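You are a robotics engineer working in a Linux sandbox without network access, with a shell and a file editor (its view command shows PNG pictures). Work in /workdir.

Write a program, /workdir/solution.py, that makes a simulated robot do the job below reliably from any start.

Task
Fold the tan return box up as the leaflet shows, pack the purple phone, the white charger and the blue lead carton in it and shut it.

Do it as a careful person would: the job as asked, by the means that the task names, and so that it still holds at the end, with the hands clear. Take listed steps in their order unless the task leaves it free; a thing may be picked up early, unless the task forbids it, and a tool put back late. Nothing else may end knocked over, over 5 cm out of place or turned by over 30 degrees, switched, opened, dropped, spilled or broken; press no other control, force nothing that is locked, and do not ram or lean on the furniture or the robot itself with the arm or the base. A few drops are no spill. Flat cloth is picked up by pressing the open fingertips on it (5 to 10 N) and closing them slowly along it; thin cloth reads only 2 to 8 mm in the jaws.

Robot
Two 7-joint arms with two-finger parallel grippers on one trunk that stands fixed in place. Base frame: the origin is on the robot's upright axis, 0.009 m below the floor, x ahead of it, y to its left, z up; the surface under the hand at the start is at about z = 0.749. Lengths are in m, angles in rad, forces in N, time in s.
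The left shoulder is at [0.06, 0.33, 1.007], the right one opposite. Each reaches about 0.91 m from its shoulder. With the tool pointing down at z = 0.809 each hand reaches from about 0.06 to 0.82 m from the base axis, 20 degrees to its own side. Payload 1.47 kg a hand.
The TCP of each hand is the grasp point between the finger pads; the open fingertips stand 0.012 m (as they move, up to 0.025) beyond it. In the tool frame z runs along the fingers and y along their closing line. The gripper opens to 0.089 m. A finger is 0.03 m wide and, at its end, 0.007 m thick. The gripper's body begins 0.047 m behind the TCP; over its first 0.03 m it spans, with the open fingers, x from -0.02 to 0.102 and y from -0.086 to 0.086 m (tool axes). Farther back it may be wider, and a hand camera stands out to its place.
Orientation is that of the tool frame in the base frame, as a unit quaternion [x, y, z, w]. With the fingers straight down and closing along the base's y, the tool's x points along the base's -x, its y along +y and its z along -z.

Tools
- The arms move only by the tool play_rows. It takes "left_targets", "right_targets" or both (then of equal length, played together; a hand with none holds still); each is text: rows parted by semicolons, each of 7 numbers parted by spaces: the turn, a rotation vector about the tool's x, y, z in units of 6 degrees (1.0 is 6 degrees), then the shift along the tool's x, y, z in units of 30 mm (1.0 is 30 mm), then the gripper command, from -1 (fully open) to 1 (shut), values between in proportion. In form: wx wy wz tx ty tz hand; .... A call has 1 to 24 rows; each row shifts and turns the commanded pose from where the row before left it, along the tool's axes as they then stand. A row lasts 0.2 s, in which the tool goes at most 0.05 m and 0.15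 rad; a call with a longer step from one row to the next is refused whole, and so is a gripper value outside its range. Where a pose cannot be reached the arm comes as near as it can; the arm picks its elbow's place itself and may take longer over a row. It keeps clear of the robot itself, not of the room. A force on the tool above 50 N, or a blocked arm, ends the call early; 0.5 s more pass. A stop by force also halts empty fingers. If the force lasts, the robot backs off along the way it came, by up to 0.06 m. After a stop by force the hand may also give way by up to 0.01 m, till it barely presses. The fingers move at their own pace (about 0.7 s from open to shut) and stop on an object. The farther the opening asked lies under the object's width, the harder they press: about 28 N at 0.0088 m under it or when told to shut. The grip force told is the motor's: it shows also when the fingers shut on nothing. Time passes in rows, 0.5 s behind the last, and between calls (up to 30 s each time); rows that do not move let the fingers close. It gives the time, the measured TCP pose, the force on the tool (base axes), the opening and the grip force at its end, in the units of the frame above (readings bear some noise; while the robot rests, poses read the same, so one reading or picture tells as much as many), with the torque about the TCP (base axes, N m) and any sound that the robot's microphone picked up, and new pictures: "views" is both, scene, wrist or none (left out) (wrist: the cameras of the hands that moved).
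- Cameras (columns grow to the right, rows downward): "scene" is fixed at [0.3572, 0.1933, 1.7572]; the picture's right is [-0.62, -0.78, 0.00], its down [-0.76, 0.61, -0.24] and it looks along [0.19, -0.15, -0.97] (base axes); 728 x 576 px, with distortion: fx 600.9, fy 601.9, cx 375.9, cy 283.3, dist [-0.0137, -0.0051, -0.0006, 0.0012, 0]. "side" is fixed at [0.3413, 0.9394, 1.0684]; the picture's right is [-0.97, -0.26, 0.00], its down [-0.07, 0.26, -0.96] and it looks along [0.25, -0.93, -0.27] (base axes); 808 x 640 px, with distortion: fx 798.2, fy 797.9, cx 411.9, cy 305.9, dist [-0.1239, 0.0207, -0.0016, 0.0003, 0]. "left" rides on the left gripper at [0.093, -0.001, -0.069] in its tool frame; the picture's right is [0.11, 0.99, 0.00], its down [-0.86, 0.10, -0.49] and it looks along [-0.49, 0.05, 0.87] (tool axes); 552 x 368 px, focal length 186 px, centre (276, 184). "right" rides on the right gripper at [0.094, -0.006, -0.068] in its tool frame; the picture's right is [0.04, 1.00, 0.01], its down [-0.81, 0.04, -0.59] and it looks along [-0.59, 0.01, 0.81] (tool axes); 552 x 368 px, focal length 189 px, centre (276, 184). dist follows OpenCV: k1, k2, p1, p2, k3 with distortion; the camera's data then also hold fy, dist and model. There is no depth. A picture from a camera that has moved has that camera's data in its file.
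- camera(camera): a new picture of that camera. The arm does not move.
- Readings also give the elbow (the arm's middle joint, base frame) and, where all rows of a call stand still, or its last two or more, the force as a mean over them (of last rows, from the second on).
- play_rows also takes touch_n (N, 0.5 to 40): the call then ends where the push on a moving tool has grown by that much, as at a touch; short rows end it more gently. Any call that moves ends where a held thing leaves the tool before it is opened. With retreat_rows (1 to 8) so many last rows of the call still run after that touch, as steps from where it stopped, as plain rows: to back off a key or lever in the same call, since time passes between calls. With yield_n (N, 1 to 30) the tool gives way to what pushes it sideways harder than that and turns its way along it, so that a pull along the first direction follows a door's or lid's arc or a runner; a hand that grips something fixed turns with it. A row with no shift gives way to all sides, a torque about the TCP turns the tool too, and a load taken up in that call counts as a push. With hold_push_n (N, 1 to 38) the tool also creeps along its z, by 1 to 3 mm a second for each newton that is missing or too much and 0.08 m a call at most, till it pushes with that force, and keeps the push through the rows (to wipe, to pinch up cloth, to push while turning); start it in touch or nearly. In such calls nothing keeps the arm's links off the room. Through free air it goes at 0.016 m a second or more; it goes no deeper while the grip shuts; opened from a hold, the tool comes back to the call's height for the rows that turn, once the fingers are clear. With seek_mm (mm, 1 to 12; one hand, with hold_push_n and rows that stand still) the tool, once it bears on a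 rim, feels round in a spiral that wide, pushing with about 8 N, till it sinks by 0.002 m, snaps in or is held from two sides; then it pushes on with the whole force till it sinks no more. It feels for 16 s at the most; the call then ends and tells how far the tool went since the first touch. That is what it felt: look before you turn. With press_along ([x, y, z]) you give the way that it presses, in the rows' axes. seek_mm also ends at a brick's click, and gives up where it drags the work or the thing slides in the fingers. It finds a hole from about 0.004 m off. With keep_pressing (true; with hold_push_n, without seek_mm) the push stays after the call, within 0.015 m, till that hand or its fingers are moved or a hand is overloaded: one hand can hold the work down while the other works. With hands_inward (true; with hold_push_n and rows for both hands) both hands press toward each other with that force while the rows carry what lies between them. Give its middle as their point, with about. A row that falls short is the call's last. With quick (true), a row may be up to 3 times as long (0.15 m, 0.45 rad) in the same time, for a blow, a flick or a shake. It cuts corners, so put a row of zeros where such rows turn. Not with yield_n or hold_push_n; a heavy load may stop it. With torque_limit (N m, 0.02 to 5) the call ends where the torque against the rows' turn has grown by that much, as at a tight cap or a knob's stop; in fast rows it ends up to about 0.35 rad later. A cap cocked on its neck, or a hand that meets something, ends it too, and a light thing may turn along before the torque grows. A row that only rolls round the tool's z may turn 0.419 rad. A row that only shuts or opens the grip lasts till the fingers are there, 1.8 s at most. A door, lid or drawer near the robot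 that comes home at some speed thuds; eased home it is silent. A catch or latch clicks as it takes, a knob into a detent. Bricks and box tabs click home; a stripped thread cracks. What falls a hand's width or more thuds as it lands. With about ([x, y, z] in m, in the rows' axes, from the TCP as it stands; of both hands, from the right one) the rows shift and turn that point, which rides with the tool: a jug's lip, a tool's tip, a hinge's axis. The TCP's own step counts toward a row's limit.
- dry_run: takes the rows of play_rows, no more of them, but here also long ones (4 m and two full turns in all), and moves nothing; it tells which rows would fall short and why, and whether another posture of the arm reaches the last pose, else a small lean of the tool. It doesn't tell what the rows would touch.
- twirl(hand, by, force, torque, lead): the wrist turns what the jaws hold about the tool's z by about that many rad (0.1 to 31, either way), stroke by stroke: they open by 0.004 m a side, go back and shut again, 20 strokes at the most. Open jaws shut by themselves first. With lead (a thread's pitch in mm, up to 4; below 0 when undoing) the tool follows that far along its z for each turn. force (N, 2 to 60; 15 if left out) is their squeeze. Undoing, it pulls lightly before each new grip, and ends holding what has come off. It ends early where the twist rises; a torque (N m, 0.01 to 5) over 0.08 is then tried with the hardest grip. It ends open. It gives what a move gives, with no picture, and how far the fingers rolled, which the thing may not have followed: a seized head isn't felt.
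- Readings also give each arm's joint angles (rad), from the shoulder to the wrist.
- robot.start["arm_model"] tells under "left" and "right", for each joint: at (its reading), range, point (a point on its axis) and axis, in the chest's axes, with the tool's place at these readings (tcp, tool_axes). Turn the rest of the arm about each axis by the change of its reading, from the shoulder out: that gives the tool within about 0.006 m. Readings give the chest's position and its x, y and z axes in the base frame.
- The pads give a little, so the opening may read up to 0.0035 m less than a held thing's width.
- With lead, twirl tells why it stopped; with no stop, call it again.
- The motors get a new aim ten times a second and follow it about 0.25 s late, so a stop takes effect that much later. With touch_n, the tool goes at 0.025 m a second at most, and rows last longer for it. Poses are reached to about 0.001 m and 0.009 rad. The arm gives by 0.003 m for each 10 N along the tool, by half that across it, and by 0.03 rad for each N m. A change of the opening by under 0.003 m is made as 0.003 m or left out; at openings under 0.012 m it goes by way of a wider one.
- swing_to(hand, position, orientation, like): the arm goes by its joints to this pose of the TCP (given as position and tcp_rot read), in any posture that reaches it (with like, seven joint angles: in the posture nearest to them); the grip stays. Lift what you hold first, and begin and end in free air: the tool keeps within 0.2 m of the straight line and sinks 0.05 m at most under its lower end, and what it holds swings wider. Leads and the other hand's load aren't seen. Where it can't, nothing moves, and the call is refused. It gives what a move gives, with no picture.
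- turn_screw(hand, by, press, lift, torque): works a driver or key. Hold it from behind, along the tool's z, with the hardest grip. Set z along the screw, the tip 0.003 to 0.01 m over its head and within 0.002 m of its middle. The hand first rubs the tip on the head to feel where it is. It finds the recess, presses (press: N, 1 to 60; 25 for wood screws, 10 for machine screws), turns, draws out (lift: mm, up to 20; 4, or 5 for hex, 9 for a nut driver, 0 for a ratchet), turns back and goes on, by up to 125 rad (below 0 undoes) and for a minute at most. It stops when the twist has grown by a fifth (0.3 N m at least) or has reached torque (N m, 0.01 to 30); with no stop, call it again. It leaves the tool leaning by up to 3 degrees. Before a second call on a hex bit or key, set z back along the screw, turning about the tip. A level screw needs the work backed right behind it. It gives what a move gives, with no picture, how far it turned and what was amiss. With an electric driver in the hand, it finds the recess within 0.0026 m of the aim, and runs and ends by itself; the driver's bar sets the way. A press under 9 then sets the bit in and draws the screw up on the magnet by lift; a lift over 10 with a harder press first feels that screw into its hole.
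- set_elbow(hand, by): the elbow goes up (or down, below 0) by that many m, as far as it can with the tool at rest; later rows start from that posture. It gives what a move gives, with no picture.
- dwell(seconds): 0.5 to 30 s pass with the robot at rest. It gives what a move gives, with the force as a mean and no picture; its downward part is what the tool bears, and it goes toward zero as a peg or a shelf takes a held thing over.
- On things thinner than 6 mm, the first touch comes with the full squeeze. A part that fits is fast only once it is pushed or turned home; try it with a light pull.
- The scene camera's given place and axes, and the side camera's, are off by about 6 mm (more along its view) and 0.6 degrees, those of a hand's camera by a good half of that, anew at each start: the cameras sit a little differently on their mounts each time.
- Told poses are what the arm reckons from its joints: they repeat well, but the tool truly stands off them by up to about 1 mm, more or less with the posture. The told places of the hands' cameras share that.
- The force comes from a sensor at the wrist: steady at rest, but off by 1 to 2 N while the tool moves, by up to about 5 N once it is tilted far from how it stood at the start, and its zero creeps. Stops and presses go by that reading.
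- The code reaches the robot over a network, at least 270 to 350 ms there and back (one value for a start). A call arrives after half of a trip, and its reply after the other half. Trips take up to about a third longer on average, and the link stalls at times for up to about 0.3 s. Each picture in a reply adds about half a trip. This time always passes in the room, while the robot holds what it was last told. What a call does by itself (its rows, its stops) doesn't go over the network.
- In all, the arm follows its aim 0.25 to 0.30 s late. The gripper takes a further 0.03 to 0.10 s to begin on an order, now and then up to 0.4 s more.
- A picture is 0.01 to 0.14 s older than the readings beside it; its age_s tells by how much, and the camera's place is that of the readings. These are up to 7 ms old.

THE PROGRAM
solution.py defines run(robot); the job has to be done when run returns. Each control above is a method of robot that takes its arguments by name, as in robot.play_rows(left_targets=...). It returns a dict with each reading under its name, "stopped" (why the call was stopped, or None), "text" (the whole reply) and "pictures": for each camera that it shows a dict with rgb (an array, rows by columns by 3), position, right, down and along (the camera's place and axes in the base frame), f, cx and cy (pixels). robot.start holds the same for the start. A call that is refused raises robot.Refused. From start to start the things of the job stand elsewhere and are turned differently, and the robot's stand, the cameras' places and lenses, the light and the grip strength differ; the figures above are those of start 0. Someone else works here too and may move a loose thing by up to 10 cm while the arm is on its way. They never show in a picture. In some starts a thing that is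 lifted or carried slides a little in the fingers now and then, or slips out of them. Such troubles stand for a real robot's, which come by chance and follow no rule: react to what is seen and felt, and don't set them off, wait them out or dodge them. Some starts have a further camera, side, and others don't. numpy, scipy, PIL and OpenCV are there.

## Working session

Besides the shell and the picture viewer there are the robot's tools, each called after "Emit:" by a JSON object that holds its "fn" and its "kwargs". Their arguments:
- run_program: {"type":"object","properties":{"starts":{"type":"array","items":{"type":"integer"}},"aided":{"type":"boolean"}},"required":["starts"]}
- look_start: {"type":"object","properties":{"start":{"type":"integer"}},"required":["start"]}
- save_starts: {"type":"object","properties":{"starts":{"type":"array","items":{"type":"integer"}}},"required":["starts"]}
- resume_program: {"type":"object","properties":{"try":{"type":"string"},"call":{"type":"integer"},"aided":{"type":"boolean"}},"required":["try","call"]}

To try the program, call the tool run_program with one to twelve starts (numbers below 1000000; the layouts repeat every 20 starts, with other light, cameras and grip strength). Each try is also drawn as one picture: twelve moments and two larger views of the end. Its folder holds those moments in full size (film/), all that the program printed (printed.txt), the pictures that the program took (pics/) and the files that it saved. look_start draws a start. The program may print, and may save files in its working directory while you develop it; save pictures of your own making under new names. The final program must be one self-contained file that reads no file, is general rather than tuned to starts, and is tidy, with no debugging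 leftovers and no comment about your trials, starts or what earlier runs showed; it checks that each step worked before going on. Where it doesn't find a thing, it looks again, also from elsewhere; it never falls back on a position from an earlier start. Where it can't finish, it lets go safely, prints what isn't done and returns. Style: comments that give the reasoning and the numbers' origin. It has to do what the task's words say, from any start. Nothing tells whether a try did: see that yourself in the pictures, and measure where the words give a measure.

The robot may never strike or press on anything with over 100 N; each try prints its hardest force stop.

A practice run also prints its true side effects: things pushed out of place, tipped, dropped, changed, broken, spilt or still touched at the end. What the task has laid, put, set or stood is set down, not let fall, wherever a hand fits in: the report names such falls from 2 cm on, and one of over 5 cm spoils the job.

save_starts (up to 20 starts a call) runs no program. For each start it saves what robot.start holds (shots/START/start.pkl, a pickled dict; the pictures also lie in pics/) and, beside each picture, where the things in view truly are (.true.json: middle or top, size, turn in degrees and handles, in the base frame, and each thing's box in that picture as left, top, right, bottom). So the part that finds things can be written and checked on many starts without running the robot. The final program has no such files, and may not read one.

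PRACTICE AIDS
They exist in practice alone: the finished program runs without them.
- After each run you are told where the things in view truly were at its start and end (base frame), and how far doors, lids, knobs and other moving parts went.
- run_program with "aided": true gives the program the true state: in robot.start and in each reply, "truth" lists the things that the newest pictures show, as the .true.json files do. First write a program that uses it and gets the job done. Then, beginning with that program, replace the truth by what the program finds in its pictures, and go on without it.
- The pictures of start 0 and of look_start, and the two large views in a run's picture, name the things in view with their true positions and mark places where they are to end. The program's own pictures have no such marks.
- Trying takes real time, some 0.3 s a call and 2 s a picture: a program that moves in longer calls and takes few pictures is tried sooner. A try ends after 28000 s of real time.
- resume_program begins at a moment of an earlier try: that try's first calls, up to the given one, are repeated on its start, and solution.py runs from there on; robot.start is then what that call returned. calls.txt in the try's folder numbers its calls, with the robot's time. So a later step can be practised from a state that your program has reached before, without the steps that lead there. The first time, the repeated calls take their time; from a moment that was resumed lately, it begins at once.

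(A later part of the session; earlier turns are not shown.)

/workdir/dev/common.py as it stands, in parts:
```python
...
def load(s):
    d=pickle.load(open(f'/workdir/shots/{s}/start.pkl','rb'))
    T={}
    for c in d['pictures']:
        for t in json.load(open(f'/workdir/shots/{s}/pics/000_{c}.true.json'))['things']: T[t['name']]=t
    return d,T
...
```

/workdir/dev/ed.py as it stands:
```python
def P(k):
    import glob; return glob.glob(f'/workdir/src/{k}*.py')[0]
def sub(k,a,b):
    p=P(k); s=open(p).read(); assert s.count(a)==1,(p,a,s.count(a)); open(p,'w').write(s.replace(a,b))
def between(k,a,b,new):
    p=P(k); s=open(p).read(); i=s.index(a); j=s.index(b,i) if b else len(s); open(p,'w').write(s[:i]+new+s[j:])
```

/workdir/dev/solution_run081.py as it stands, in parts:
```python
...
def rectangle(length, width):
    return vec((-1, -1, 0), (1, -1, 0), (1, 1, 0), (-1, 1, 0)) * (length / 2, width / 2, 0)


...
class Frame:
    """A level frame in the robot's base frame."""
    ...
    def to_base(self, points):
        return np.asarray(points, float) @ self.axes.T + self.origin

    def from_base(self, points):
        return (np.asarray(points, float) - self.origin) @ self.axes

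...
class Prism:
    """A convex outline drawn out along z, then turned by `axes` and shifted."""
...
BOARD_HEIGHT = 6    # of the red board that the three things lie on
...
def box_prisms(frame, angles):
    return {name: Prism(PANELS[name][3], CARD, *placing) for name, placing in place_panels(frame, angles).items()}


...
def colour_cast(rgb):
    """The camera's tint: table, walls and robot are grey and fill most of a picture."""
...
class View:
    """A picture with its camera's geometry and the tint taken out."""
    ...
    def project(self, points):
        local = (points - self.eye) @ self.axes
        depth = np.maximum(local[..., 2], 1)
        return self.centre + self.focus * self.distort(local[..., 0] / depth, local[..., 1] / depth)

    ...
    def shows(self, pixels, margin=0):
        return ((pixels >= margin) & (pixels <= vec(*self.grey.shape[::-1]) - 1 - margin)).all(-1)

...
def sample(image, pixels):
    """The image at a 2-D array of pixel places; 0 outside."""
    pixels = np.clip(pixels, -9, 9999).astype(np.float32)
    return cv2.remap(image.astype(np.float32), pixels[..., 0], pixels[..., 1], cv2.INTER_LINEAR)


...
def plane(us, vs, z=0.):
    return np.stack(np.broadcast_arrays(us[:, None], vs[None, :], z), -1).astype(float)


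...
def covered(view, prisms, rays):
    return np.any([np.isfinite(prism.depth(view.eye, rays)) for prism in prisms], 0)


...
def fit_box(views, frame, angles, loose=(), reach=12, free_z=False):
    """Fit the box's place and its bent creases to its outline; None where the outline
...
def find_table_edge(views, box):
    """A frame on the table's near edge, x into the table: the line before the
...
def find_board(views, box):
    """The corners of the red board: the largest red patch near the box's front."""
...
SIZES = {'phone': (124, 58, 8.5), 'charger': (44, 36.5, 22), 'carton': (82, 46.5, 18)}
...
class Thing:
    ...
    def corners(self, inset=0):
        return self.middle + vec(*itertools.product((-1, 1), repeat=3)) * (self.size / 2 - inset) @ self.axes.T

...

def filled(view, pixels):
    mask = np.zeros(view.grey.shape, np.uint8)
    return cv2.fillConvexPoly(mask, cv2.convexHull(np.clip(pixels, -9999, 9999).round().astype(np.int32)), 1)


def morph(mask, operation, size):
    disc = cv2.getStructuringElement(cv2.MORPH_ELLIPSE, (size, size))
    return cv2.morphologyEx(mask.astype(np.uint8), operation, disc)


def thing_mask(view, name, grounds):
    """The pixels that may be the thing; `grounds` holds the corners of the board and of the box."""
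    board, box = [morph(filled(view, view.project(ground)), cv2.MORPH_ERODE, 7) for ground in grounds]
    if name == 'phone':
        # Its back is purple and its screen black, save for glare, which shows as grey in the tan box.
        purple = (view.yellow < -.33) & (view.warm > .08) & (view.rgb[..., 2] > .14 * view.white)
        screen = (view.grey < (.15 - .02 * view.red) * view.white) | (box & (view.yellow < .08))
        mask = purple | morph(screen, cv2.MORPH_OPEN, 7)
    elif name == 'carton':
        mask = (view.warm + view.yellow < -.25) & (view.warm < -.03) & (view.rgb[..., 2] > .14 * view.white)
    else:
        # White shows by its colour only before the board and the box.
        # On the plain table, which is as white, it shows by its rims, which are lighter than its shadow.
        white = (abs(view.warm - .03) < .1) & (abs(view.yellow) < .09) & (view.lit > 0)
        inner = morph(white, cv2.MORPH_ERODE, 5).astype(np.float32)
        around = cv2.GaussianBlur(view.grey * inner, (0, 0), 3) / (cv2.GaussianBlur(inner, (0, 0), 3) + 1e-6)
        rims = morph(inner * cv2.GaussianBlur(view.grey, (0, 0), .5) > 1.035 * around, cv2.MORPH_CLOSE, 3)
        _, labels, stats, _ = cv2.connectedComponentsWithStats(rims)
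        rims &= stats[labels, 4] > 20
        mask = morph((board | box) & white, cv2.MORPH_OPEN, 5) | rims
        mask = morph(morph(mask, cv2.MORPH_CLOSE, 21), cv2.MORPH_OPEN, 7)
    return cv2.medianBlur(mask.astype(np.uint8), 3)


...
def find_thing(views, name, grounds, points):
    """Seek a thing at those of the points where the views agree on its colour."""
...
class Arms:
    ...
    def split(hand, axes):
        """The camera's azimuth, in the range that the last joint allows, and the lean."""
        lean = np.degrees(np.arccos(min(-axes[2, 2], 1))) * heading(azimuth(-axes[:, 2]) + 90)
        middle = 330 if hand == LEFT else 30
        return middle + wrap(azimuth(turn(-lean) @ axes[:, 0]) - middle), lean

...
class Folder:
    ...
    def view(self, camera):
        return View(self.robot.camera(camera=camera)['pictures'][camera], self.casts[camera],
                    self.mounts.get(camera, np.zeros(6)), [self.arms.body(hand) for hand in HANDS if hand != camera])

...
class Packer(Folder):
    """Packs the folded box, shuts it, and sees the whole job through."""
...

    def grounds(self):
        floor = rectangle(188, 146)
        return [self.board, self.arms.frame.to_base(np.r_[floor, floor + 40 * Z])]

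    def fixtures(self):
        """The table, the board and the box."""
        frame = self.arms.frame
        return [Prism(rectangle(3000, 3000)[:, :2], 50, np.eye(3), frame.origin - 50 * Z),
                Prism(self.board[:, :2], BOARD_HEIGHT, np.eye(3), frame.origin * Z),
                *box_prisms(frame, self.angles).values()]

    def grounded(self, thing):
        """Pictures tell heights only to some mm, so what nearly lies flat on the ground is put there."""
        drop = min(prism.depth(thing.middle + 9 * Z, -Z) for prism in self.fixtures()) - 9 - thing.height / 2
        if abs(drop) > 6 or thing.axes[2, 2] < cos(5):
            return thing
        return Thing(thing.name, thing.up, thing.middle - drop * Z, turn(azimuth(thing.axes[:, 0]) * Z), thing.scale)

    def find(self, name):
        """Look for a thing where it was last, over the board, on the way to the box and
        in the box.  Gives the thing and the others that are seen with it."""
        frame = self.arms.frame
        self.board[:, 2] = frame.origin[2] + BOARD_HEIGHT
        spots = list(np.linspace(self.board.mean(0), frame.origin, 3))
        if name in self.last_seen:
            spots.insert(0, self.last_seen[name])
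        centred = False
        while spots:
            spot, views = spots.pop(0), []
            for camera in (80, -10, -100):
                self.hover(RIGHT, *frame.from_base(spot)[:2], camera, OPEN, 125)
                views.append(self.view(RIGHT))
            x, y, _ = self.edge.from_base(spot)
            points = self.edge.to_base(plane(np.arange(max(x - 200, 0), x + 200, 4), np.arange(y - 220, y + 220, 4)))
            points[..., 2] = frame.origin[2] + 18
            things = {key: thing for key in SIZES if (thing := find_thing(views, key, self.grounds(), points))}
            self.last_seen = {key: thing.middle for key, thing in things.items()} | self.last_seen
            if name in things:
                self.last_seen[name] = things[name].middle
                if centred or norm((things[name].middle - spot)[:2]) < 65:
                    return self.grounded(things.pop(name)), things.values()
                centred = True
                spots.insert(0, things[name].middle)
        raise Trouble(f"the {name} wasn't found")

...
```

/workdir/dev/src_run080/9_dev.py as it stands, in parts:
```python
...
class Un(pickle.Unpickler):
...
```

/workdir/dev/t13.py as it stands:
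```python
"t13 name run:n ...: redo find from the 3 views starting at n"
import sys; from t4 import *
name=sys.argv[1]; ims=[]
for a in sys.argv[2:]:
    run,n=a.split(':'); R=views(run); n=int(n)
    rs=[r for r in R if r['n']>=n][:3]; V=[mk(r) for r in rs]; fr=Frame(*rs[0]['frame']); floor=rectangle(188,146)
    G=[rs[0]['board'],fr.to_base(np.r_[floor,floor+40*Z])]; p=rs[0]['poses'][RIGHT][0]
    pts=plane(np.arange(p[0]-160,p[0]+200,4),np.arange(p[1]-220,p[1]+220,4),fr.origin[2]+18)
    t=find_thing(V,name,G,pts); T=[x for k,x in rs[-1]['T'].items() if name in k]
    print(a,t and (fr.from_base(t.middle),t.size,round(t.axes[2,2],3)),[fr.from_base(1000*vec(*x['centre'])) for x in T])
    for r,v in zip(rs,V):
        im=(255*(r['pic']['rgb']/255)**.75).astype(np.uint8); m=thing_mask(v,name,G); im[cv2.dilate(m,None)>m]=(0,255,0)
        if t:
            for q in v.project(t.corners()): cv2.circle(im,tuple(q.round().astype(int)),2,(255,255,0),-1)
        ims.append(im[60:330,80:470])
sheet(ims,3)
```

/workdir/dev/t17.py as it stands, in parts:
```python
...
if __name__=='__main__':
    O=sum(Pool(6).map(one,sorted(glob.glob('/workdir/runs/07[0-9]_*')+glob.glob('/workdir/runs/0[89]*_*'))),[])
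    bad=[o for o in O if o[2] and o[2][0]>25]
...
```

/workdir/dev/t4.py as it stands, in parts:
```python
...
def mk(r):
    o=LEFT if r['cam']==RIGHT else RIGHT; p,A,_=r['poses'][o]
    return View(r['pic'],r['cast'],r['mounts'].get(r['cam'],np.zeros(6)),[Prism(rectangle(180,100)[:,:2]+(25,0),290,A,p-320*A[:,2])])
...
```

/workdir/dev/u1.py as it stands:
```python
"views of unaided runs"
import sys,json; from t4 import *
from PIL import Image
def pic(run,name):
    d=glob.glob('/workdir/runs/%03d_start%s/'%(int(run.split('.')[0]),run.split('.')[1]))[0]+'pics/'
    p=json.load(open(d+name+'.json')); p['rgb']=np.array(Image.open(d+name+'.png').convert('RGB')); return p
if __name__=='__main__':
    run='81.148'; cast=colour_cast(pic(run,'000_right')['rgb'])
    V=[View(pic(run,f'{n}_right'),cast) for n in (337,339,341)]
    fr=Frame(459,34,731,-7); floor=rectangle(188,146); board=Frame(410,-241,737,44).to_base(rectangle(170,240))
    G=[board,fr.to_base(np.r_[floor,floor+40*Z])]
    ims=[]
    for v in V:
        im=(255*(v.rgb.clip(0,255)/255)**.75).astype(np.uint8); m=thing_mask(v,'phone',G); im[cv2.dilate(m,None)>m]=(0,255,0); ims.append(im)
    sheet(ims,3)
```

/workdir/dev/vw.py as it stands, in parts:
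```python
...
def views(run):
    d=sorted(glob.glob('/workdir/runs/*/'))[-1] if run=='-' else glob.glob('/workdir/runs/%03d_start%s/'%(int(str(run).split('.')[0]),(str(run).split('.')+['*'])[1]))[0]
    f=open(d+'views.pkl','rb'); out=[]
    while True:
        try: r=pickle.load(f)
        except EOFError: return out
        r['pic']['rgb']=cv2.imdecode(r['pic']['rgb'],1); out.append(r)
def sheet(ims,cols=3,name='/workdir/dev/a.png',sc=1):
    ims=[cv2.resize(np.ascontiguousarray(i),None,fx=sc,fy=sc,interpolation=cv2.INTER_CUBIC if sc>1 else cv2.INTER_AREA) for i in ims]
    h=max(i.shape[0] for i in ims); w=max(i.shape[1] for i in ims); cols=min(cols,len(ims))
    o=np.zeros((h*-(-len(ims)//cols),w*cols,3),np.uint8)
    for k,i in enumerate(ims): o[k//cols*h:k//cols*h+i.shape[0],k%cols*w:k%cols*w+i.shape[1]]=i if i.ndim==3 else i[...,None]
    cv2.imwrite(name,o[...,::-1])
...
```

View /workdir/runs/081_start149/film.png

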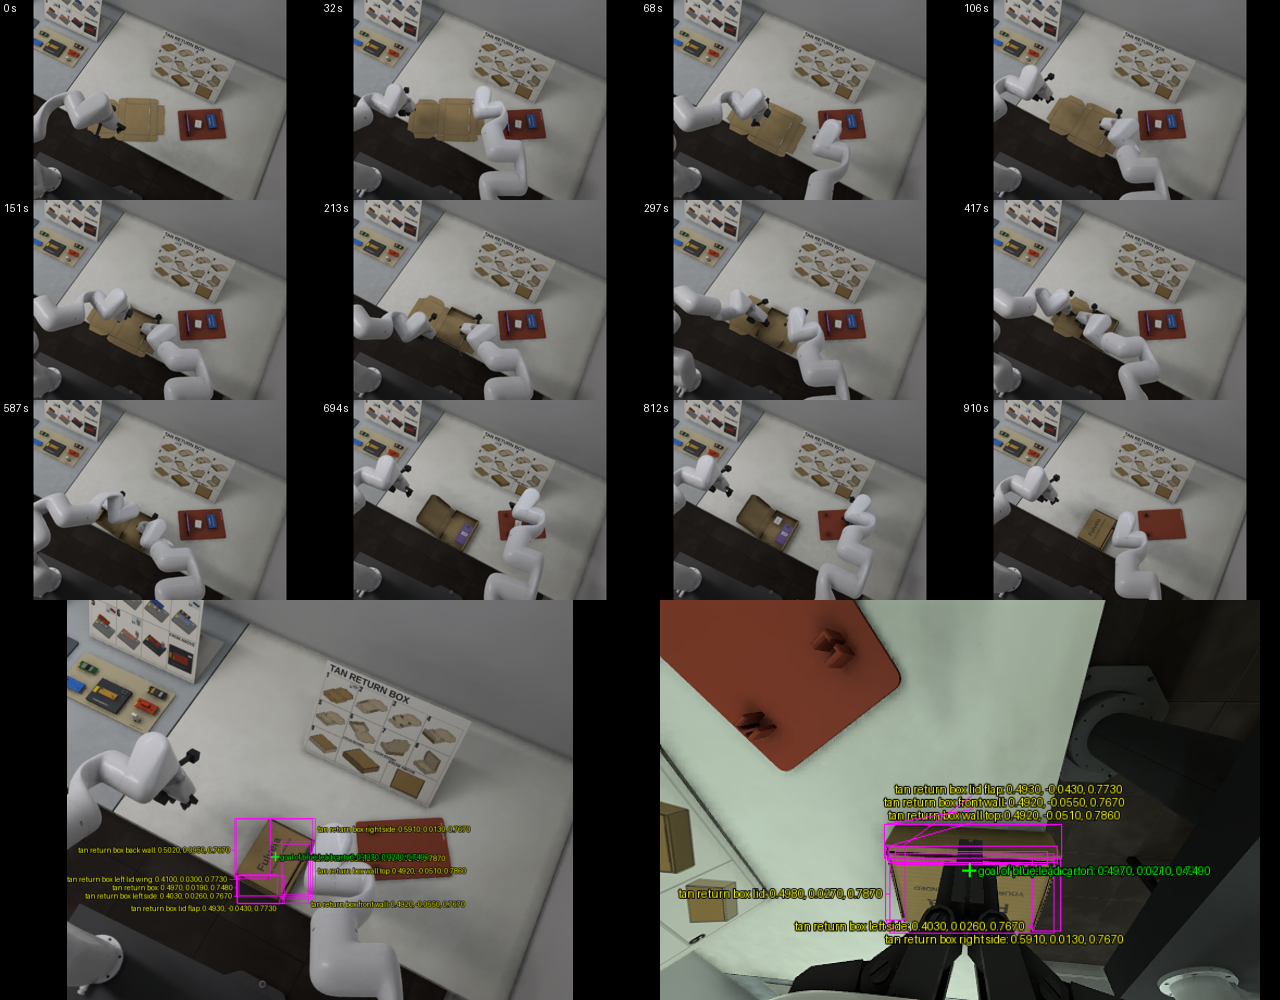

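```bash
cd /workdir && ./v 81.149 'pics/(399|413|451)_' 3 0.8 && cp dev/a.png dev/b.png && ./v 81.145 'pics/(439|440|447|449|450|475)_' 3 0.8 && python3 -c "
import cv2,numpy as np
cv2.imwrite('dev/a.png',np.vstack([cv2.imread('dev/b.png'),cv2.imread('dev/a.png')]))"; grep -a -A4 '===== shut' runs/080_start*/trace.txt runs/07[89]_start*/trace.txt | grep -a 'hold<shut' | cut -c1-200
```

```text
3 (294, 1326, 3)
6 (588, 1326, 3)
runs/080_start16/trace.txt-[385] 848s hold<shut<att L:-20.1,270.3,169.4 F-0.6,1.0,-0.3 g29.7/0 R:-1.3,-56.1,93.0 F0.1,-0.1,0.4 g0.0/17 |  | box 0.3,-0.5 0
runs/080_start16/trace.txt-[388] 853s hold<shut<att l:-20.8,271.2,169.5 F-0.5,0.8,-0.5 g29.7/0 R:1.1,-60.4,47.6 F-1.0,-0.6,19.9 g0.0/16 |  | box 0.4,0.4 0
runs/080_start20/trace.txt-[397] 839s hold<shut<att L:-20.1,270.1,169.6 F0.2,0.8,-0.3 g29.7/0 R:0.2,-58.3,92.6 F0.1,-0.8,0.5 g0.0/16 |  | box 0.1,-1.0 -0
runs/080_start20/trace.txt-[400] 844s hold<shut<att l:-20.3,271.0,169.8 F0.2,0.9,-0.2 g29.7/0 R:0.2,-58.4,48.4 F-0.9,-1.2,20.1 g0.0/14 |  | box 0.1,-0.3 -0
runs/080_start26/trace.txt-[381] 817s hold<shut<att L:-19.8,270.2,169.7 F-0.3,-0.1,-0.6 g30.4/0 R:-0.2,-57.4,92.0 F-1.8,-1.1,-0.4 g0.0/22 |  | box 2.1,-0.2 0
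runs/080_start26/trace.txt-[384] 822s hold<shut<att l:-21.2,270.5,169.9 F-0.2,0.1,-0.7 g30.4/0 R:-1.1,-57.3,47.9 F-3.2,-1.7,20.0 g0.0/22 |  | box 0.5,0.0 0
runs/080_start29/trace.txt-[378] 789s hold<shut<att L:-20.2,270.0,169.7 F0.5,-0.5,0.0 g29.5/0 R:0.0,-57.4,92.6 F-0.7,1.2,-1.7 g0.0/22 |  | box -1.3,-0.6 -0
runs/080_start29/trace.txt-[381] 793s hold<shut<att l:-19.1,270.7,169.9 F0.2,-0.6,0.0 g29.5/0 R:0.3,-58.6,48.3 F-0.1,0.2,18.3 g0.0/22 |  | box -0.3,0.1 -0
runs/080_start39/trace.txt-[387] 841s hold<shut<att L:-20.2,270.3,170.0 F1.3,0.6,-0.3 g30.0/0 R:-0.4,-58.2,92.7 F0.1,0.1,0.3 g0.0/23 |  | box 1.4,-0.2 -0
runs/080_start39/trace.txt-[390] 845s hold<shut<att l:-20.9,270.8,170.3 F1.3,0.5,0.0 g30.0/0 R:0.2,-58.2,48.3 F-2.0,-1.5,20.7 g0.0/22 |  | box 1.3,0.2 -0
```

View /workdir/dev/a.png

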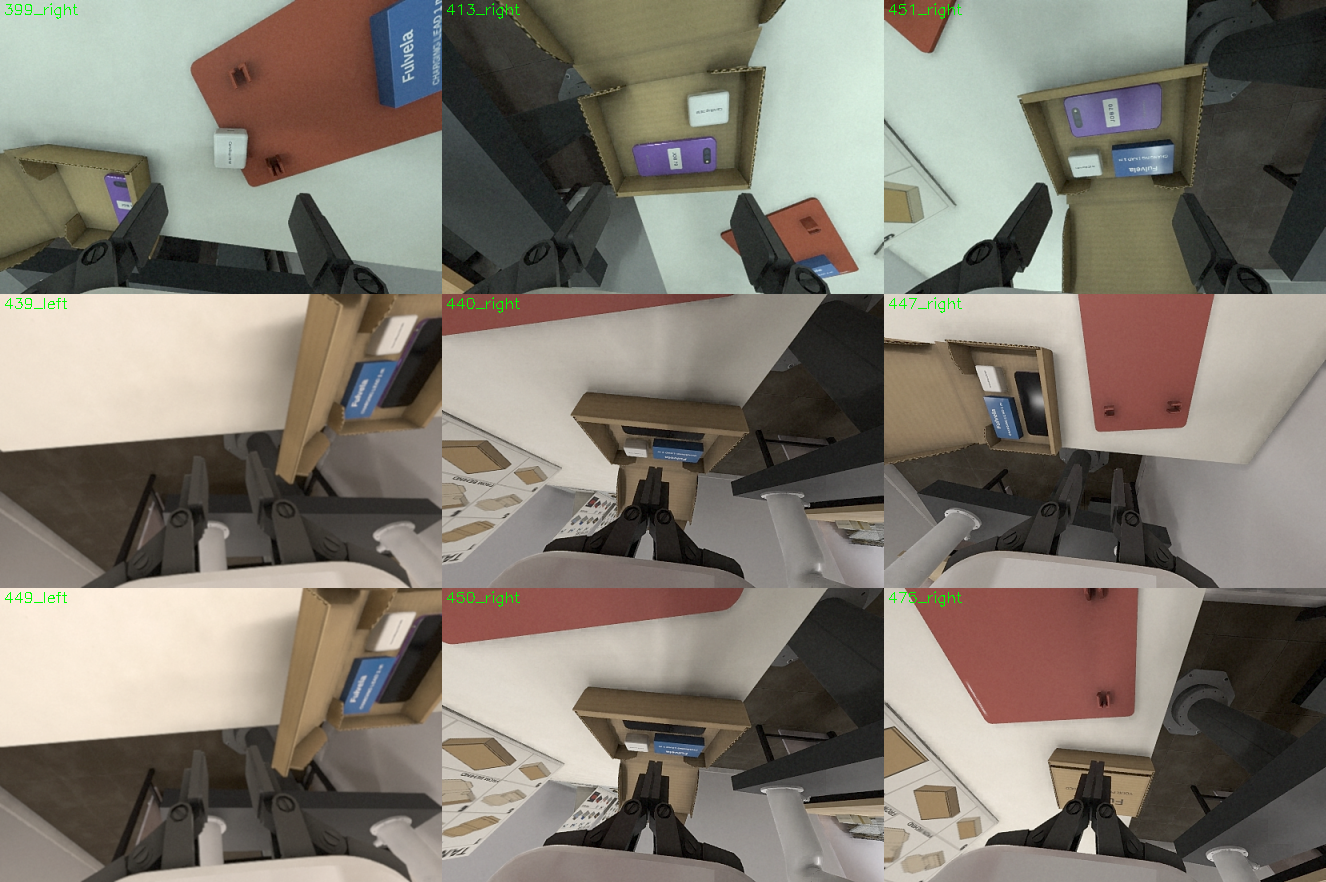

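```bash
cd /workdir/dev && diff -rq ../src src_run080; python3 - <<'EOF'
from ed import *
between(3,"def filled(view, pixels):","def morph(","")
between(3,'''    """The pixels that may be the thing;''',"    if name == 'phone':",'''    """The pixels that may be the thing; `grounds` are the table, the board and the room in the box."""
    rays = view.rays(np.indices(view.grey.shape)[::-1].transpose(1, 2, 0))
    table, board, box = [morph(covered(view, [ground], rays), cv2.MORPH_ERODE, 7) for ground in grounds]
''')
sub(3,"""        # Its back is purple and its screen black, save for glare, which shows as grey in the tan box.
""","""        # Its back is purple.  Its screen is as black as the floor beside the table, save for
        # glare, which shows as grey in the tan box.
""")
sub(3,"screen = (view.grey < (.15 - .02 * view.red) * view.white) | (box & (view.yellow < .08))","screen = (table & (view.grey < (.15 - .02 * view.red) * view.white)) | (box & (view.yellow < .08))")
between(6,"    def grounds(self):","    def grounded(",'''    def grounds(self):
        """The table from 10 within its edge, the board, and the room in the box."""
        frame, edge = self.arms.frame, self.edge
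        level = frame.origin * Z
        return [Prism(rectangle(2000, 3000)[:, :2], 1, edge.axes, edge.to_base(1010 * X) * (1, 1, 0) + level - Z),
                Prism(self.board[:, :2], BOARD_HEIGHT, np.eye(3), level),
                Prism(rectangle(188, 146)[:, :2], 40, frame.axes, frame.origin)]

    def fixtures(self):
        """The table, the board and the box."""
        return [*self.grounds()[:2], *box_prisms(self.arms.frame, self.angles).values()]

''')
EOF
sed -n 60,90p ../src/9_dev.py; cat ../src/e1.py; grep -n 'rectangle(.*)\[:, :2\]\|Prism(' ../src/[1-6]*.py | cut -c1-170
```

```text
Files ../src/3_things.py and src_run080/3_things.py differ
Files ../src/5_fold.py and src_run080/5_fold.py differ
Files ../src/6_pack.py and src_run080/6_pack.py differ
    def look(s,*a,**k):
        try: super().look(*a,**k)
        finally:
            T=s.robot.T; f=s.arms.frame; t=true_frame(T,f.origin[2]) if 'box' in T else f
            print('   look',*(['err',t.from_base(f.origin)[:2],'%.2f'%(f.yaw-t.yaw)] if 'box' in T else [f.origin,'%.1f'%f.yaw]),*['%s=%.0f(%s)'%(AB(n),s.angles.get(n,0),T.get(n,{}).get('now','')) for c in s.doubts for n in c[0]],file=s.robot.f,flush=True)
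    def find(s,name):
        t,o=super().find(name); T=[x for n,x in s.robot.T.items() if name in n]
        print('   found',name,s.arms.frame.from_base(t.middle),'yaw %.0f tilt %.0f'%(azimuth(t.axes[:,0])-s.arms.frame.yaw,np.degrees(np.arccos(min(1,t.axes[2,2])))),t.size,*[f"err{t.middle-1000*vec(*x['centre'])} {sorted(round(1000*q) for q in x['size'])}" for x in T],file=s.robot.f,flush=True); return t,o
    def plan_grasp(s,*a):
        t0=time.process_time(); g=super().plan_grasp(*a); c,l=s.arms.split(RIGHT,g.axes)
        print('   grasp',g.point,'cam %.0f'%c,l[:2],'w %.1f gap %.1f'%(g.width,g.gap),g.shift,'%.1fs'%(time.process_time()-t0),file=s.robot.f,flush=True); return g
    def attempt(s,words,step):
        global FROM
        if FROM and FROM not in words: return True
        FROM=None; mark(s.robot,s,words)
        if UPTO and UPTO in words: raise SystemExit
        def logged():
            try: step()
            except Trouble as t:
                print('!!!!! TROUBLE',t,file=s.robot.f,flush=True); print('  at call',s.robot.n); raise
        return super().attempt(words,logged)
UPTO=None
def run(robot):
    spy,j=dev_job(robot,Watched)
    try: j.work()
    except SystemExit: pass
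    print('time',j.arms.reading['time_s'],'calls',spy.n)
_att=Packer.attempt
def att(self,words,step):
    for k in range(4):
        try:
            if k: self.recover()
            step(); return True
        except Trouble as t: print(f'Trying to {words}: {t}.')
    return False
Packer.attempt=att
../src/1_base.py:186:    return {name: Prism(PANELS[name][3], CARD, *placing) for name, placing in place_panels(frame, angles).items()}
../src/3_things.py:21:        return Prism(rectangle(self.length, self.width)[:, :2], self.height, self.axes,
../src/4_arms.py:74:        return Prism(rectangle(180, 100)[:, :2] + (25, 0), 290, axes, position - 320 * axes[:, 2])
../src/6_pack.py:34:        return [Prism(rectangle(2000, 3000)[:, :2], 1, edge.axes, edge.to_base(1010 * X) * (1, 1, 0) + level - Z),
../src/6_pack.py:35:                Prism(self.board[:, :2], BOARD_HEIGHT, np.eye(3), level),
../src/6_pack.py:36:                Prism(rectangle(188, 146)[:, :2], 40, frame.axes, frame.origin)]
../src/6_pack.py:134:            self.bumps = [Prism(rectangle(24, 24)[:, :2], 50, np.eye(3), tip - 50 * Z) for tip in tips]
```

```bash
cd /workdir/dev && python3 - <<'EOF'
from ed import *
sub(6,'''        """Look for a thing where it was last, over the board, on the way to the box and
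        in the box.  Gives the thing and the others that are seen with it."""''','''        """Look for a thing where it was last, over the board, on the way to the box, in the box
        and round the board's corners.  Gives the thing and the others that are seen with it."""''')
sub(6,"        spots = list(np.linspace(self.board.mean(0), frame.origin, 3))\n","""        middle = self.board.mean(0)
        spots = [*np.linspace(middle, frame.origin, 3), *(middle + .7 * (self.board - middle))]
""")
EOF
cat >> t4.py <<'EOF'
def edge_of(run):
    import io
    d=glob.glob('/workdir/runs/%03d_start%s/'%(int(str(run).split('.')[0]),(str(run).split('.')+['*'])[1]))[0]; f=open(d+'states.pkl','rb')
    while True:
        try: s=pickle.load(f)[2]
        except EOFError: break
    return Un(io.BytesIO(s)).load()[0]['edge']
def grounds(fr,edge,board):
    j=Packer.__new__(Packer); j.arms=type('A',(),{'frame':fr}); j.edge=edge; j.board=board; return j.grounds()
EOF
sed -i "s/G=\[rs\[0\]\['board'\],fr.to_base(np.r_\[floor,floor+40\*Z\])\]/G=grounds(fr,edge_of(run),rs[0]['board'])/" t13.py t15.py
cat > u2.py <<'EOF'
from u1 import *
run='81.148'; cast=colour_cast(pic(run,'000_right')['rgb']); castl=colour_cast(pic(run,'000_left')['rgb'])
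S=[View(pic(run,'011_left'),castl),View(pic(run,'013_right'),cast),View(pic(run,'016_right'),cast)]
b=fit_box(S[:1],Frame(510,53,731,29),{},reach=20,free_z=True)[0]; edge,board=find_table_edge(S,b),find_board(S,b)
V=[View(pic(run,f'{n}_right'),cast) for n in (337,339,341)]
fr=Frame(459,34,731,-7); G=grounds(fr,edge,board)
x,y,_=edge.from_base(board.mean(0)); pts=edge.to_base(plane(np.arange(max(x-200,0),x+200,4),np.arange(y-220,y+220,4))); pts[...,2]=749
for n in SIZES:
    t0=time.process_time(); t=find_thing(V,n,G,pts); print(n,t and (t.middle,t.size,t.axes[2,2]),time.process_time()-t0)
ims=[]
for v in V:
    im=(255*(v.rgb.clip(0,255)/255)**.75).astype(np.uint8); t0=time.process_time(); m=thing_mask(v,'phone',G); print(time.process_time()-t0); im[cv2.dilate(m,None)>m]=(0,255,0); ims.append(im)
sheet(ims,3)
EOF
python3 u2.py; nproc; for n in phone charger carton; do OMP_NUM_THREADS=1 OPENBLAS_NUM_THREADS=1 timeout 180 python3 t15.py $n; echo; done
```

```text
phone (array([ 318.1, -184. ,  753.8]), array([128.1,   8.8,  59.9]), np.float64(1.0000000000000002)) 0.89208359
charger (array([ 380.9, -242.5,  738.3]), array([44.5, 37. , 22.3]), np.float64(1.0)) 1.19141357
carton (array([ 452.4, -301.7,  736.4]), array([88.3, 50.1, 19.4]), np.float64(1.0)) 0.8452566589999999
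0.08379226999999956
0.08297664999999999
0.08387282000000029
2
58 triples; off: 9
70.2:248 near xy0.6 z-4.4 tilt0 sc1.00 | 72.12:274 near xy0.7 z-5.7 tilt0 sc1.00 | 72.3:244 far xy1.9 z-4.4 tilt0 sc1.00 | 77.13:298 box xy1.6 z4.5 tilt0 sc0.99 | 77.17:269 near xy5.8 z1.1 tilt0 sc0.91 | 77.26:267 near xy3.6 z-3.1 tilt0 sc0.95 | 77.39:305 far xy1.7 z-4.1 tilt0 sc0.99 | 80.29:313 box xy0.9 z4.8 tilt0 sc1.00 | 80.39:293 far xy1.5 z-4.5 tilt0 sc0.99 | 
72 triples; off: 6
70.11:243 far None | 70.7:243 far xy0.4 z4.6 tilt19 sc0.97 | 70.7:291 near xy0.9 z0.1 tilt11 sc1.00 | 72.12:325 box xy1.2 z-4.2 tilt0 sc1.06 | 72.27:265 far xy0.3 z0.2 tilt8 sc1.00 | 80.29:285 near xy0.8 z4.4 tilt0 sc0.96 | 
67 triples; off: 2
70.18:369 box xy1.0 z4.1 tilt0 sc0.97 | 80.29:371 box xy0.7 z4.2 tilt0 sc0.98 | 
```

View /workdir/dev/a.png

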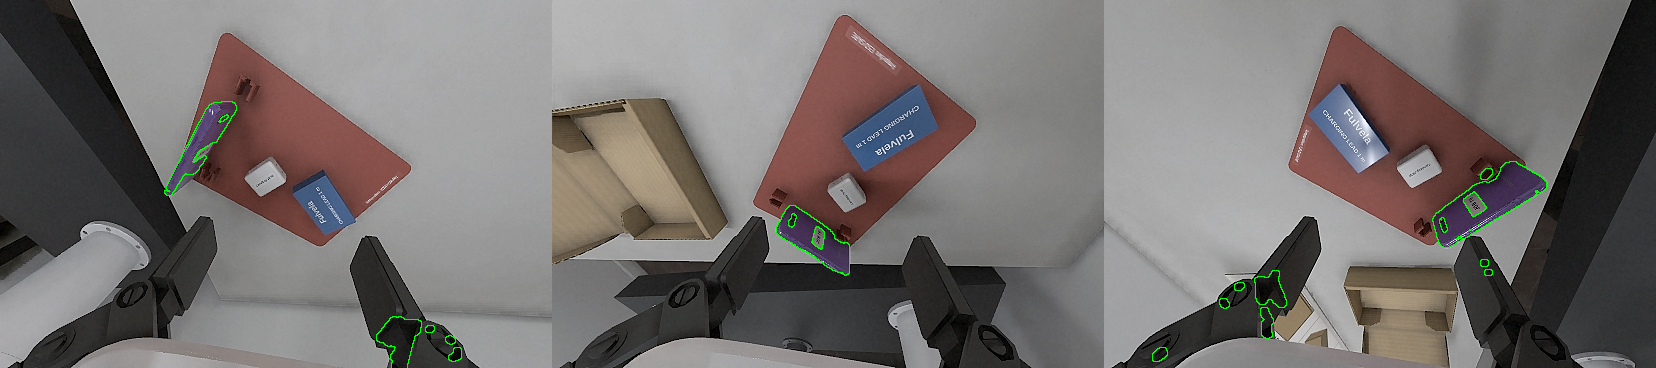

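```bash
cd /workdir/dev && cat > u3.py <<'EOF'
from t4 import *
for d in sorted(glob.glob('/workdir/runs/07[0-9]_*')+glob.glob('/workdir/runs/0[89]*_*')):
    run='%d.%s'%(int(d[14:17]),d.split('start')[1])
    try: R=[r for r in views(run) if r['where'].startswith('find')][:3]
    except Exception: continue
    if not R: continue
    e=edge_of(run); z=R[0]['frame'][2]; y0=e.from_base(R[0]['board'].mean(0))[1]; xs=np.arange(-60,60.)
    out=[]
    for dy in (-120,120):
        pts=e.to_base(plane(xs,np.arange(y0+dy-60,y0+dy+60,5))); pts[...,2]=z; s=0
        for r in R:
            v=mk(r); p=v.project(pts); l=np.log(sample(v.grey,p)+1); sh=v.shows(p,1); s=s+(np.clip(l[4:]-l[:-4],0,1)*(sh[4:]&sh[:-4])).mean(1)
        out.append(int(xs[s.argmax()+2]))
    print(run,out,end=' | ')
EOF
python3 u3.py; cd .. && ./mk e1
```

```text
70.11 [-5, -5] | 70.18 [-2, -2] | 70.2 [-3, -3] | 70.7 [-5, -5] | 72.1 [-3, -1] | 72.12 [0, -1] | 72.27 [-8, -9] | 72.3 [-3, -4] | 72.31 [-4, -6] | 72.5 [-3, -6] | 72.6 [11, 7] | 77.13 [-5, -4] | 77.17 [2, 5] | 77.24 [-1, -3] | 77.26 [-3, -1] | 77.39 [-4, 1] | 80.16 [-1, -2] | 80.20 [-2, 0] | 80.26 [-4, -1] | 80.29 [12, 11] | 80.39 [-4, 1] | 
```

```bash
cd /workdir/dev && python3 - <<'EOF'
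from ed import *
sub(6,'"""The table from 10 within its edge, the board, and the room in the box."""','"""The table, less the 15 by which its edge may be misjudged; the board; the room in the box."""')
sub(6,"1010 * X","1015 * X")
EOF
cd .. && ./mk e1
```

```text
(no output)
```

Emit:
{"fn": "run_program", "kwargs": {"starts": [145,148,150,151,152,153,154,155,157,158], "aided": true}}

```text
start 145: the program ran to its end; ended at 908 s after 407 calls; force stops 0; side effects: none; picture: runs/082_start145/film.png
truly, at the start (base frame, m): tan return box middle [0.626, 0.168, 0.746], turned -2.0 degrees; purple phone middle [0.624, -0.165, 0.781], turned 27.0 degrees; tan return box inside top [0.626, 0.17, 0.748], turned -2.0 degrees; white charger middle [0.701, -0.116, 0.762], turned -14.0 degrees; blue lead carton middle [0.778, -0.087, 0.76], turned 65.0 degrees; tan return box left side middle [0.513, 0.172, 0.746], turned to 0.0 degrees (shut 90.0, open 0.0); tan return box left front ear middle [0.51, 0.078, 0.746], turned to 0.0 degrees (shut 90.0, open 0.0); tan return box left back ear middle [0.516, 0.265, 0.746], turned to 0.0 degrees (shut 90.0, open 0.0); tan return box front wall middle [0.622, 0.075, 0.746], turned to -0.0 degrees (shut 90.0, open 0.0); tan return box left lid wing middle [0.529, 0.356, 0.746], turned to 0.0 degrees (shut 90.0, open 0.0); tan return box wall top middle [0.622, 0.053, 0.746], turned to -0.0 degrees (shut 90.0, open 0.0); tan return box back wall middle [0.629, 0.262, 0.746], turned to -0.0 degrees (shut 90.0, open 0.0); tan return box inner wall middle [0.621, 0.031, 0.746], turned to 0.0 degrees (shut 90.0, open 0.0); tan return box lid middle [0.632, 0.349, 0.746], turned to 0.0 degrees (shut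 90.0, open 0.0); tan return box right side middle [0.739, 0.164, 0.746], turned to 0.0 degrees (shut 90.0, open 0.0); tan return box right front ear middle [0.735, 0.07, 0.746], turned to 0.0 degrees (shut 90.0, open 0.0)
truly, at the end (base frame, m): tan return box middle [0.572, 0.081, 0.746], turned 9.0 degrees; purple phone middle [0.575, 0.05, 0.752], turned 100.0 degrees; tan return box inside top [0.571, 0.083, 0.748], turned 9.0 degrees; white charger middle [0.609, 0.124, 0.759], turned 9.0 degrees; blue lead carton middle [0.534, 0.112, 0.757], turned 10.0 degrees; tan return box wall top middle [0.583, 0.011, 0.785], turned to 87.5 degrees (shut 90.0, open 0.0); tan return box front wall middle [0.584, 0.008, 0.766], turned to 89.2 degrees (shut 90.0, open 0.0); tan return box lid flap middle [0.582, 0.019, 0.77], turned to 85.9 degrees (shut 90.0, open 0.0); tan return box inner wall middle [0.582, 0.015, 0.766], turned to 91.4 degrees (shut 90.0, open 0.0); tan return box left front ear middle [0.513, 0.0, 0.766], turned to 89.5 degrees (shut 90.0, open 0.0); tan return box right front ear middle [0.653, 0.022, 0.766], turned to 89.5 degrees (shut 90.0, open 0.0); tan return box lid middle [0.57, 0.088, 0.785], turned to 93.1 degrees (shut 90.0, open 0.0); red job board middle [0.707, -0.138, 0.758], turned 108.0 degrees; tan return box left lid wing middle [0.484, 0.071, 0.771], turned to 95.7 degrees (shut 90.0, open 0.0); tan return box right lid wing middle [0.658, 0.1, 0.771], turned to 92.5 degrees (shut 90.0, open 0.0); tan return box left side middle [0.478, 0.066, 0.766], turned to 88.9 degrees (shut 90.0, open 0.0)
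truly, parts that move: tan return box left side turns from 90 (shut) to 0 (open) degrees: 0 at the start, 0 to 159 on the way, 88.9 at the end; tan return box left front ear turns from 90 (shut) to 0 (open) degrees: 0 at the start, -73.4 to 152.2 on the way, 89.5 at the end; tan return box left back ear turns from 90 (shut) to 0 (open) degrees: 0 at the start, -73.4 to 152.3 on the way, 89.2 at the end; tan return box front wall turns from 90 (shut) to 0 (open) degrees: -0 at the start, -0 to 90.9 on the way, 89.2 at the end; tan return box left lid wing turns from 90 (shut) to 0 (open) degrees: 0 at the start, -0.1 to 164.7 on the way, 95.7 at the end; tan return box wall top turns from 90 (shut) to 0 (open) degrees: -0 at the start, -0 to 98.4 on the way, 87.5 at the end; tan return box back wall turns from 90 (shut) to 0 (open) degrees: -0 at the start, -0.1 to 90.7 on the way, 86.6 at the end; tan return box inner wall turns from 90 (shut) to 0 (open) degrees: 0 at the start, 0 to 107.8 on the way, 91.4 at the end
The box is folded, packed and shut.
time 907.1 calls 407

start 148: the program ran to its end; ended at 935 s after 435 calls; force stops 0; side effects: none; picture: runs/082_start148/film.png
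truly, at the start (base frame, m): tan return box middle [0.51, 0.053, 0.732], turned 29.0 degrees; purple phone middle [0.328, -0.187, 0.764], turned 171.0 degrees; tan return box inside top [0.509, 0.055, 0.734], turned 29.0 degrees; white charger middle [0.385, -0.241, 0.747], turned 22.0 degrees; blue lead carton middle [0.451, -0.296, 0.746], turned 113.0 degrees; red job board middle [0.41, -0.241, 0.743], turned 44.0 degrees; tan return box left side middle [0.411, -0.001, 0.732], turned to 0.0 degrees (shut 90.0, open 0.0); tan return box left back ear middle [0.367, 0.08, 0.732], turned to 0.0 degrees (shut 90.0, open 0.0); tan return box back wall middle [0.466, 0.135, 0.732], turned to -0.0 degrees (shut 90.0, open 0.0); tan return box left front ear middle [0.456, -0.084, 0.732], turned to 0.0 degrees (shut 90.0, open 0.0); tan return box left lid wing middle [0.331, 0.165, 0.732], turned to 0.0 degrees (shut 90.0, open 0.0); tan return box front wall middle [0.555, -0.029, 0.732], turned to -0.0 degrees (shut 90.0, open 0.0); tan return box lid middle [0.423, 0.212, 0.732], turned to 0.0 degrees (shut 90.0, open 0.0); tan return box wall top middle [0.566, -0.049, 0.732], turned to 0.0 degrees (shut 90.0, open 0.0); tan return box inner wall middle [0.576, -0.068, 0.732], turned to 0.0 degrees (shut 90.0, open 0.0); tan return box right side middle [0.61, 0.107, 0.732], turned to 0.0 degrees (shut 90.0, open 0.0)
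truly, at the end (base frame, m): tan return box middle [0.459, 0.039, 0.732], turned -6.0 degrees; purple phone middle [0.453, 0.004, 0.738], turned 84.0 degrees; tan return box inside top [0.459, 0.041, 0.734], turned -6.0 degrees; white charger middle [0.509, 0.069, 0.744], turned -6.0 degrees; blue lead carton middle [0.429, 0.081, 0.743], turned 174.0 degrees; tan return box wall top middle [0.451, -0.032, 0.77], turned to 88.1 degrees (shut 90.0, open 0.0); tan return box front wall middle [0.451, -0.035, 0.751], turned to 89.2 degrees (shut 90.0, open 0.0); tan return box lid flap middle [0.452, -0.024, 0.757], turned to 86.2 degrees (shut 90.0, open 0.0); tan return box inner wall middle [0.452, -0.028, 0.752], turned to 90.9 degrees (shut 90.0, open 0.0); tan return box left front ear middle [0.381, -0.024, 0.752], turned to 89.4 degrees (shut 90.0, open 0.0); tan return box right front ear middle [0.522, -0.039, 0.752], turned to 89.4 degrees (shut 90.0, open 0.0); tan return box lid middle [0.46, 0.046, 0.771], turned to 92.7 degrees (shut 90.0, open 0.0); red job board middle [0.41, -0.241, 0.743], turned 44.0 degrees; tan return box left lid wing middle [0.372, 0.053, 0.757], turned to 96.1 degrees (shut 90.0, open 0.0); tan return box right lid wing middle [0.546, 0.034, 0.757], turned to 99.0 degrees (shut 90.0, open 0.0); tan return box left side middle [0.365, 0.049, 0.751], turned to 88.8 degrees (shut 90.0, open 0.0)
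truly, parts that move: tan return box left side turns from 90 (shut) to 0 (open) degrees: 0 at the start, 0 to 159 on the way, 88.8 at the end; tan return box left back ear turns from 90 (shut) to 0 (open) degrees: 0 at the start, -73.3 to 150.2 on the way, 89.2 at the end; tan return box back wall turns from 90 (shut) to 0 (open) degrees: -0 at the start, -0.1 to 90.7 on the way, 86.6 at the end; tan return box left front ear turns from 90 (shut) to 0 (open) degrees: 0 at the start, -73.3 to 149 on the way, 89.4 at the end; tan return box left lid wing turns from 90 (shut) to 0 (open) degrees: 0 at the start, -0.1 to 166.2 on the way, 96.1 at the end; tan return box front wall turns from 90 (shut) to 0 (open) degrees: -0 at the start, -0 to 90.7 on the way, 89.2 at the end; tan return box lid turns from 90 (shut) to 0 (open) degrees: 0 at the start, -2 to 92.8 on the way, 92.7 at the end; tan return box wall top turns from 90 (shut) to 0 (open) degrees: 0 at the start, -0.1 to 98.1 on the way, 88.1 at the end
  at call 338
Trying to pack the charger: the fingers missed the charger.
The box is folded, packed and shut.
time 934.5 calls 435

start 150: the program ran to its end; ended at 920 s after 428 calls; force stops 0; side effects: none; picture: runs/082_start150/film.png
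truly, at the start (base frame, m): tan return box middle [0.518, 0.206, 0.751], turned 23.0 degrees; purple phone middle [0.492, -0.162, 0.786], turned 26.0 degrees; tan return box inside top [0.517, 0.208, 0.753], turned 23.0 degrees; white charger middle [0.563, -0.163, 0.768], turned 151.0 degrees; blue lead carton middle [0.638, -0.205, 0.764], turned -34.0 degrees; red job board middle [0.562, -0.19, 0.763], turned 67.0 degrees; tan return box left back ear middle [0.378, 0.247, 0.751], turned to 0.0 degrees (shut 90.0, open 0.0); tan return box left side middle [0.414, 0.161, 0.751], turned to 0.0 degrees (shut 90.0, open 0.0); tan return box back wall middle [0.481, 0.292, 0.751], turned to -0.0 degrees (shut 90.0, open 0.0); tan return box left lid wing middle [0.35, 0.334, 0.751], turned to 0.0 degrees (shut 90.0, open 0.0); tan return box left front ear middle [0.452, 0.075, 0.751], turned to 0.0 degrees (shut 90.0, open 0.0); tan return box lid middle [0.446, 0.373, 0.751], turned to 0.0 degrees (shut 90.0, open 0.0); tan return box front wall middle [0.555, 0.121, 0.751], turned to -0.0 degrees (shut 90.0, open 0.0); tan return box wall top middle [0.564, 0.1, 0.751], turned to -0.0 degrees (shut 90.0, open 0.0); tan return box right back ear middle [0.585, 0.336, 0.751], turned to 0.0 degrees (shut 90.0, open 0.0); tan return box inner wall middle [0.573, 0.08, 0.751], turned to 0.0 degrees (shut 90.0, open 0.0)
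truly, at the end (base frame, m): tan return box middle [0.481, 0.097, 0.751], turned 7.0 degrees; purple phone middle [0.486, 0.064, 0.757], turned 97.0 degrees; tan return box inside top [0.481, 0.099, 0.753], turned 7.0 degrees; white charger middle [0.521, 0.133, 0.765], turned -173.0 degrees; blue lead carton middle [0.441, 0.131, 0.761], turned 7.0 degrees; tan return box wall top middle [0.489, 0.026, 0.789], turned to 86.5 degrees (shut 90.0, open 0.0); tan return box front wall middle [0.49, 0.023, 0.77], turned to 89.2 degrees (shut 90.0, open 0.0); tan return box lid flap middle [0.488, 0.035, 0.777], turned to 86.4 degrees (shut 90.0, open 0.0); tan return box inner wall middle [0.489, 0.03, 0.771], turned to 92.4 degrees (shut 90.0, open 0.0); tan return box left front ear middle [0.419, 0.018, 0.771], turned to 89.4 degrees (shut 90.0, open 0.0); tan return box right front ear middle [0.56, 0.035, 0.771], turned to 89.4 degrees (shut 90.0, open 0.0); tan return box lid middle [0.48, 0.104, 0.79], turned to 92.5 degrees (shut 90.0, open 0.0); red job board middle [0.562, -0.19, 0.763], turned 67.0 degrees; tan return box left lid wing middle [0.392, 0.091, 0.776], turned to 93.9 degrees (shut 90.0, open 0.0); tan return box right lid wing middle [0.568, 0.112, 0.776], turned to 96.4 degrees (shut 90.0, open 0.0); tan return box left side middle [0.387, 0.086, 0.77], turned to 88.8 degrees (shut 90.0, open 0.0)
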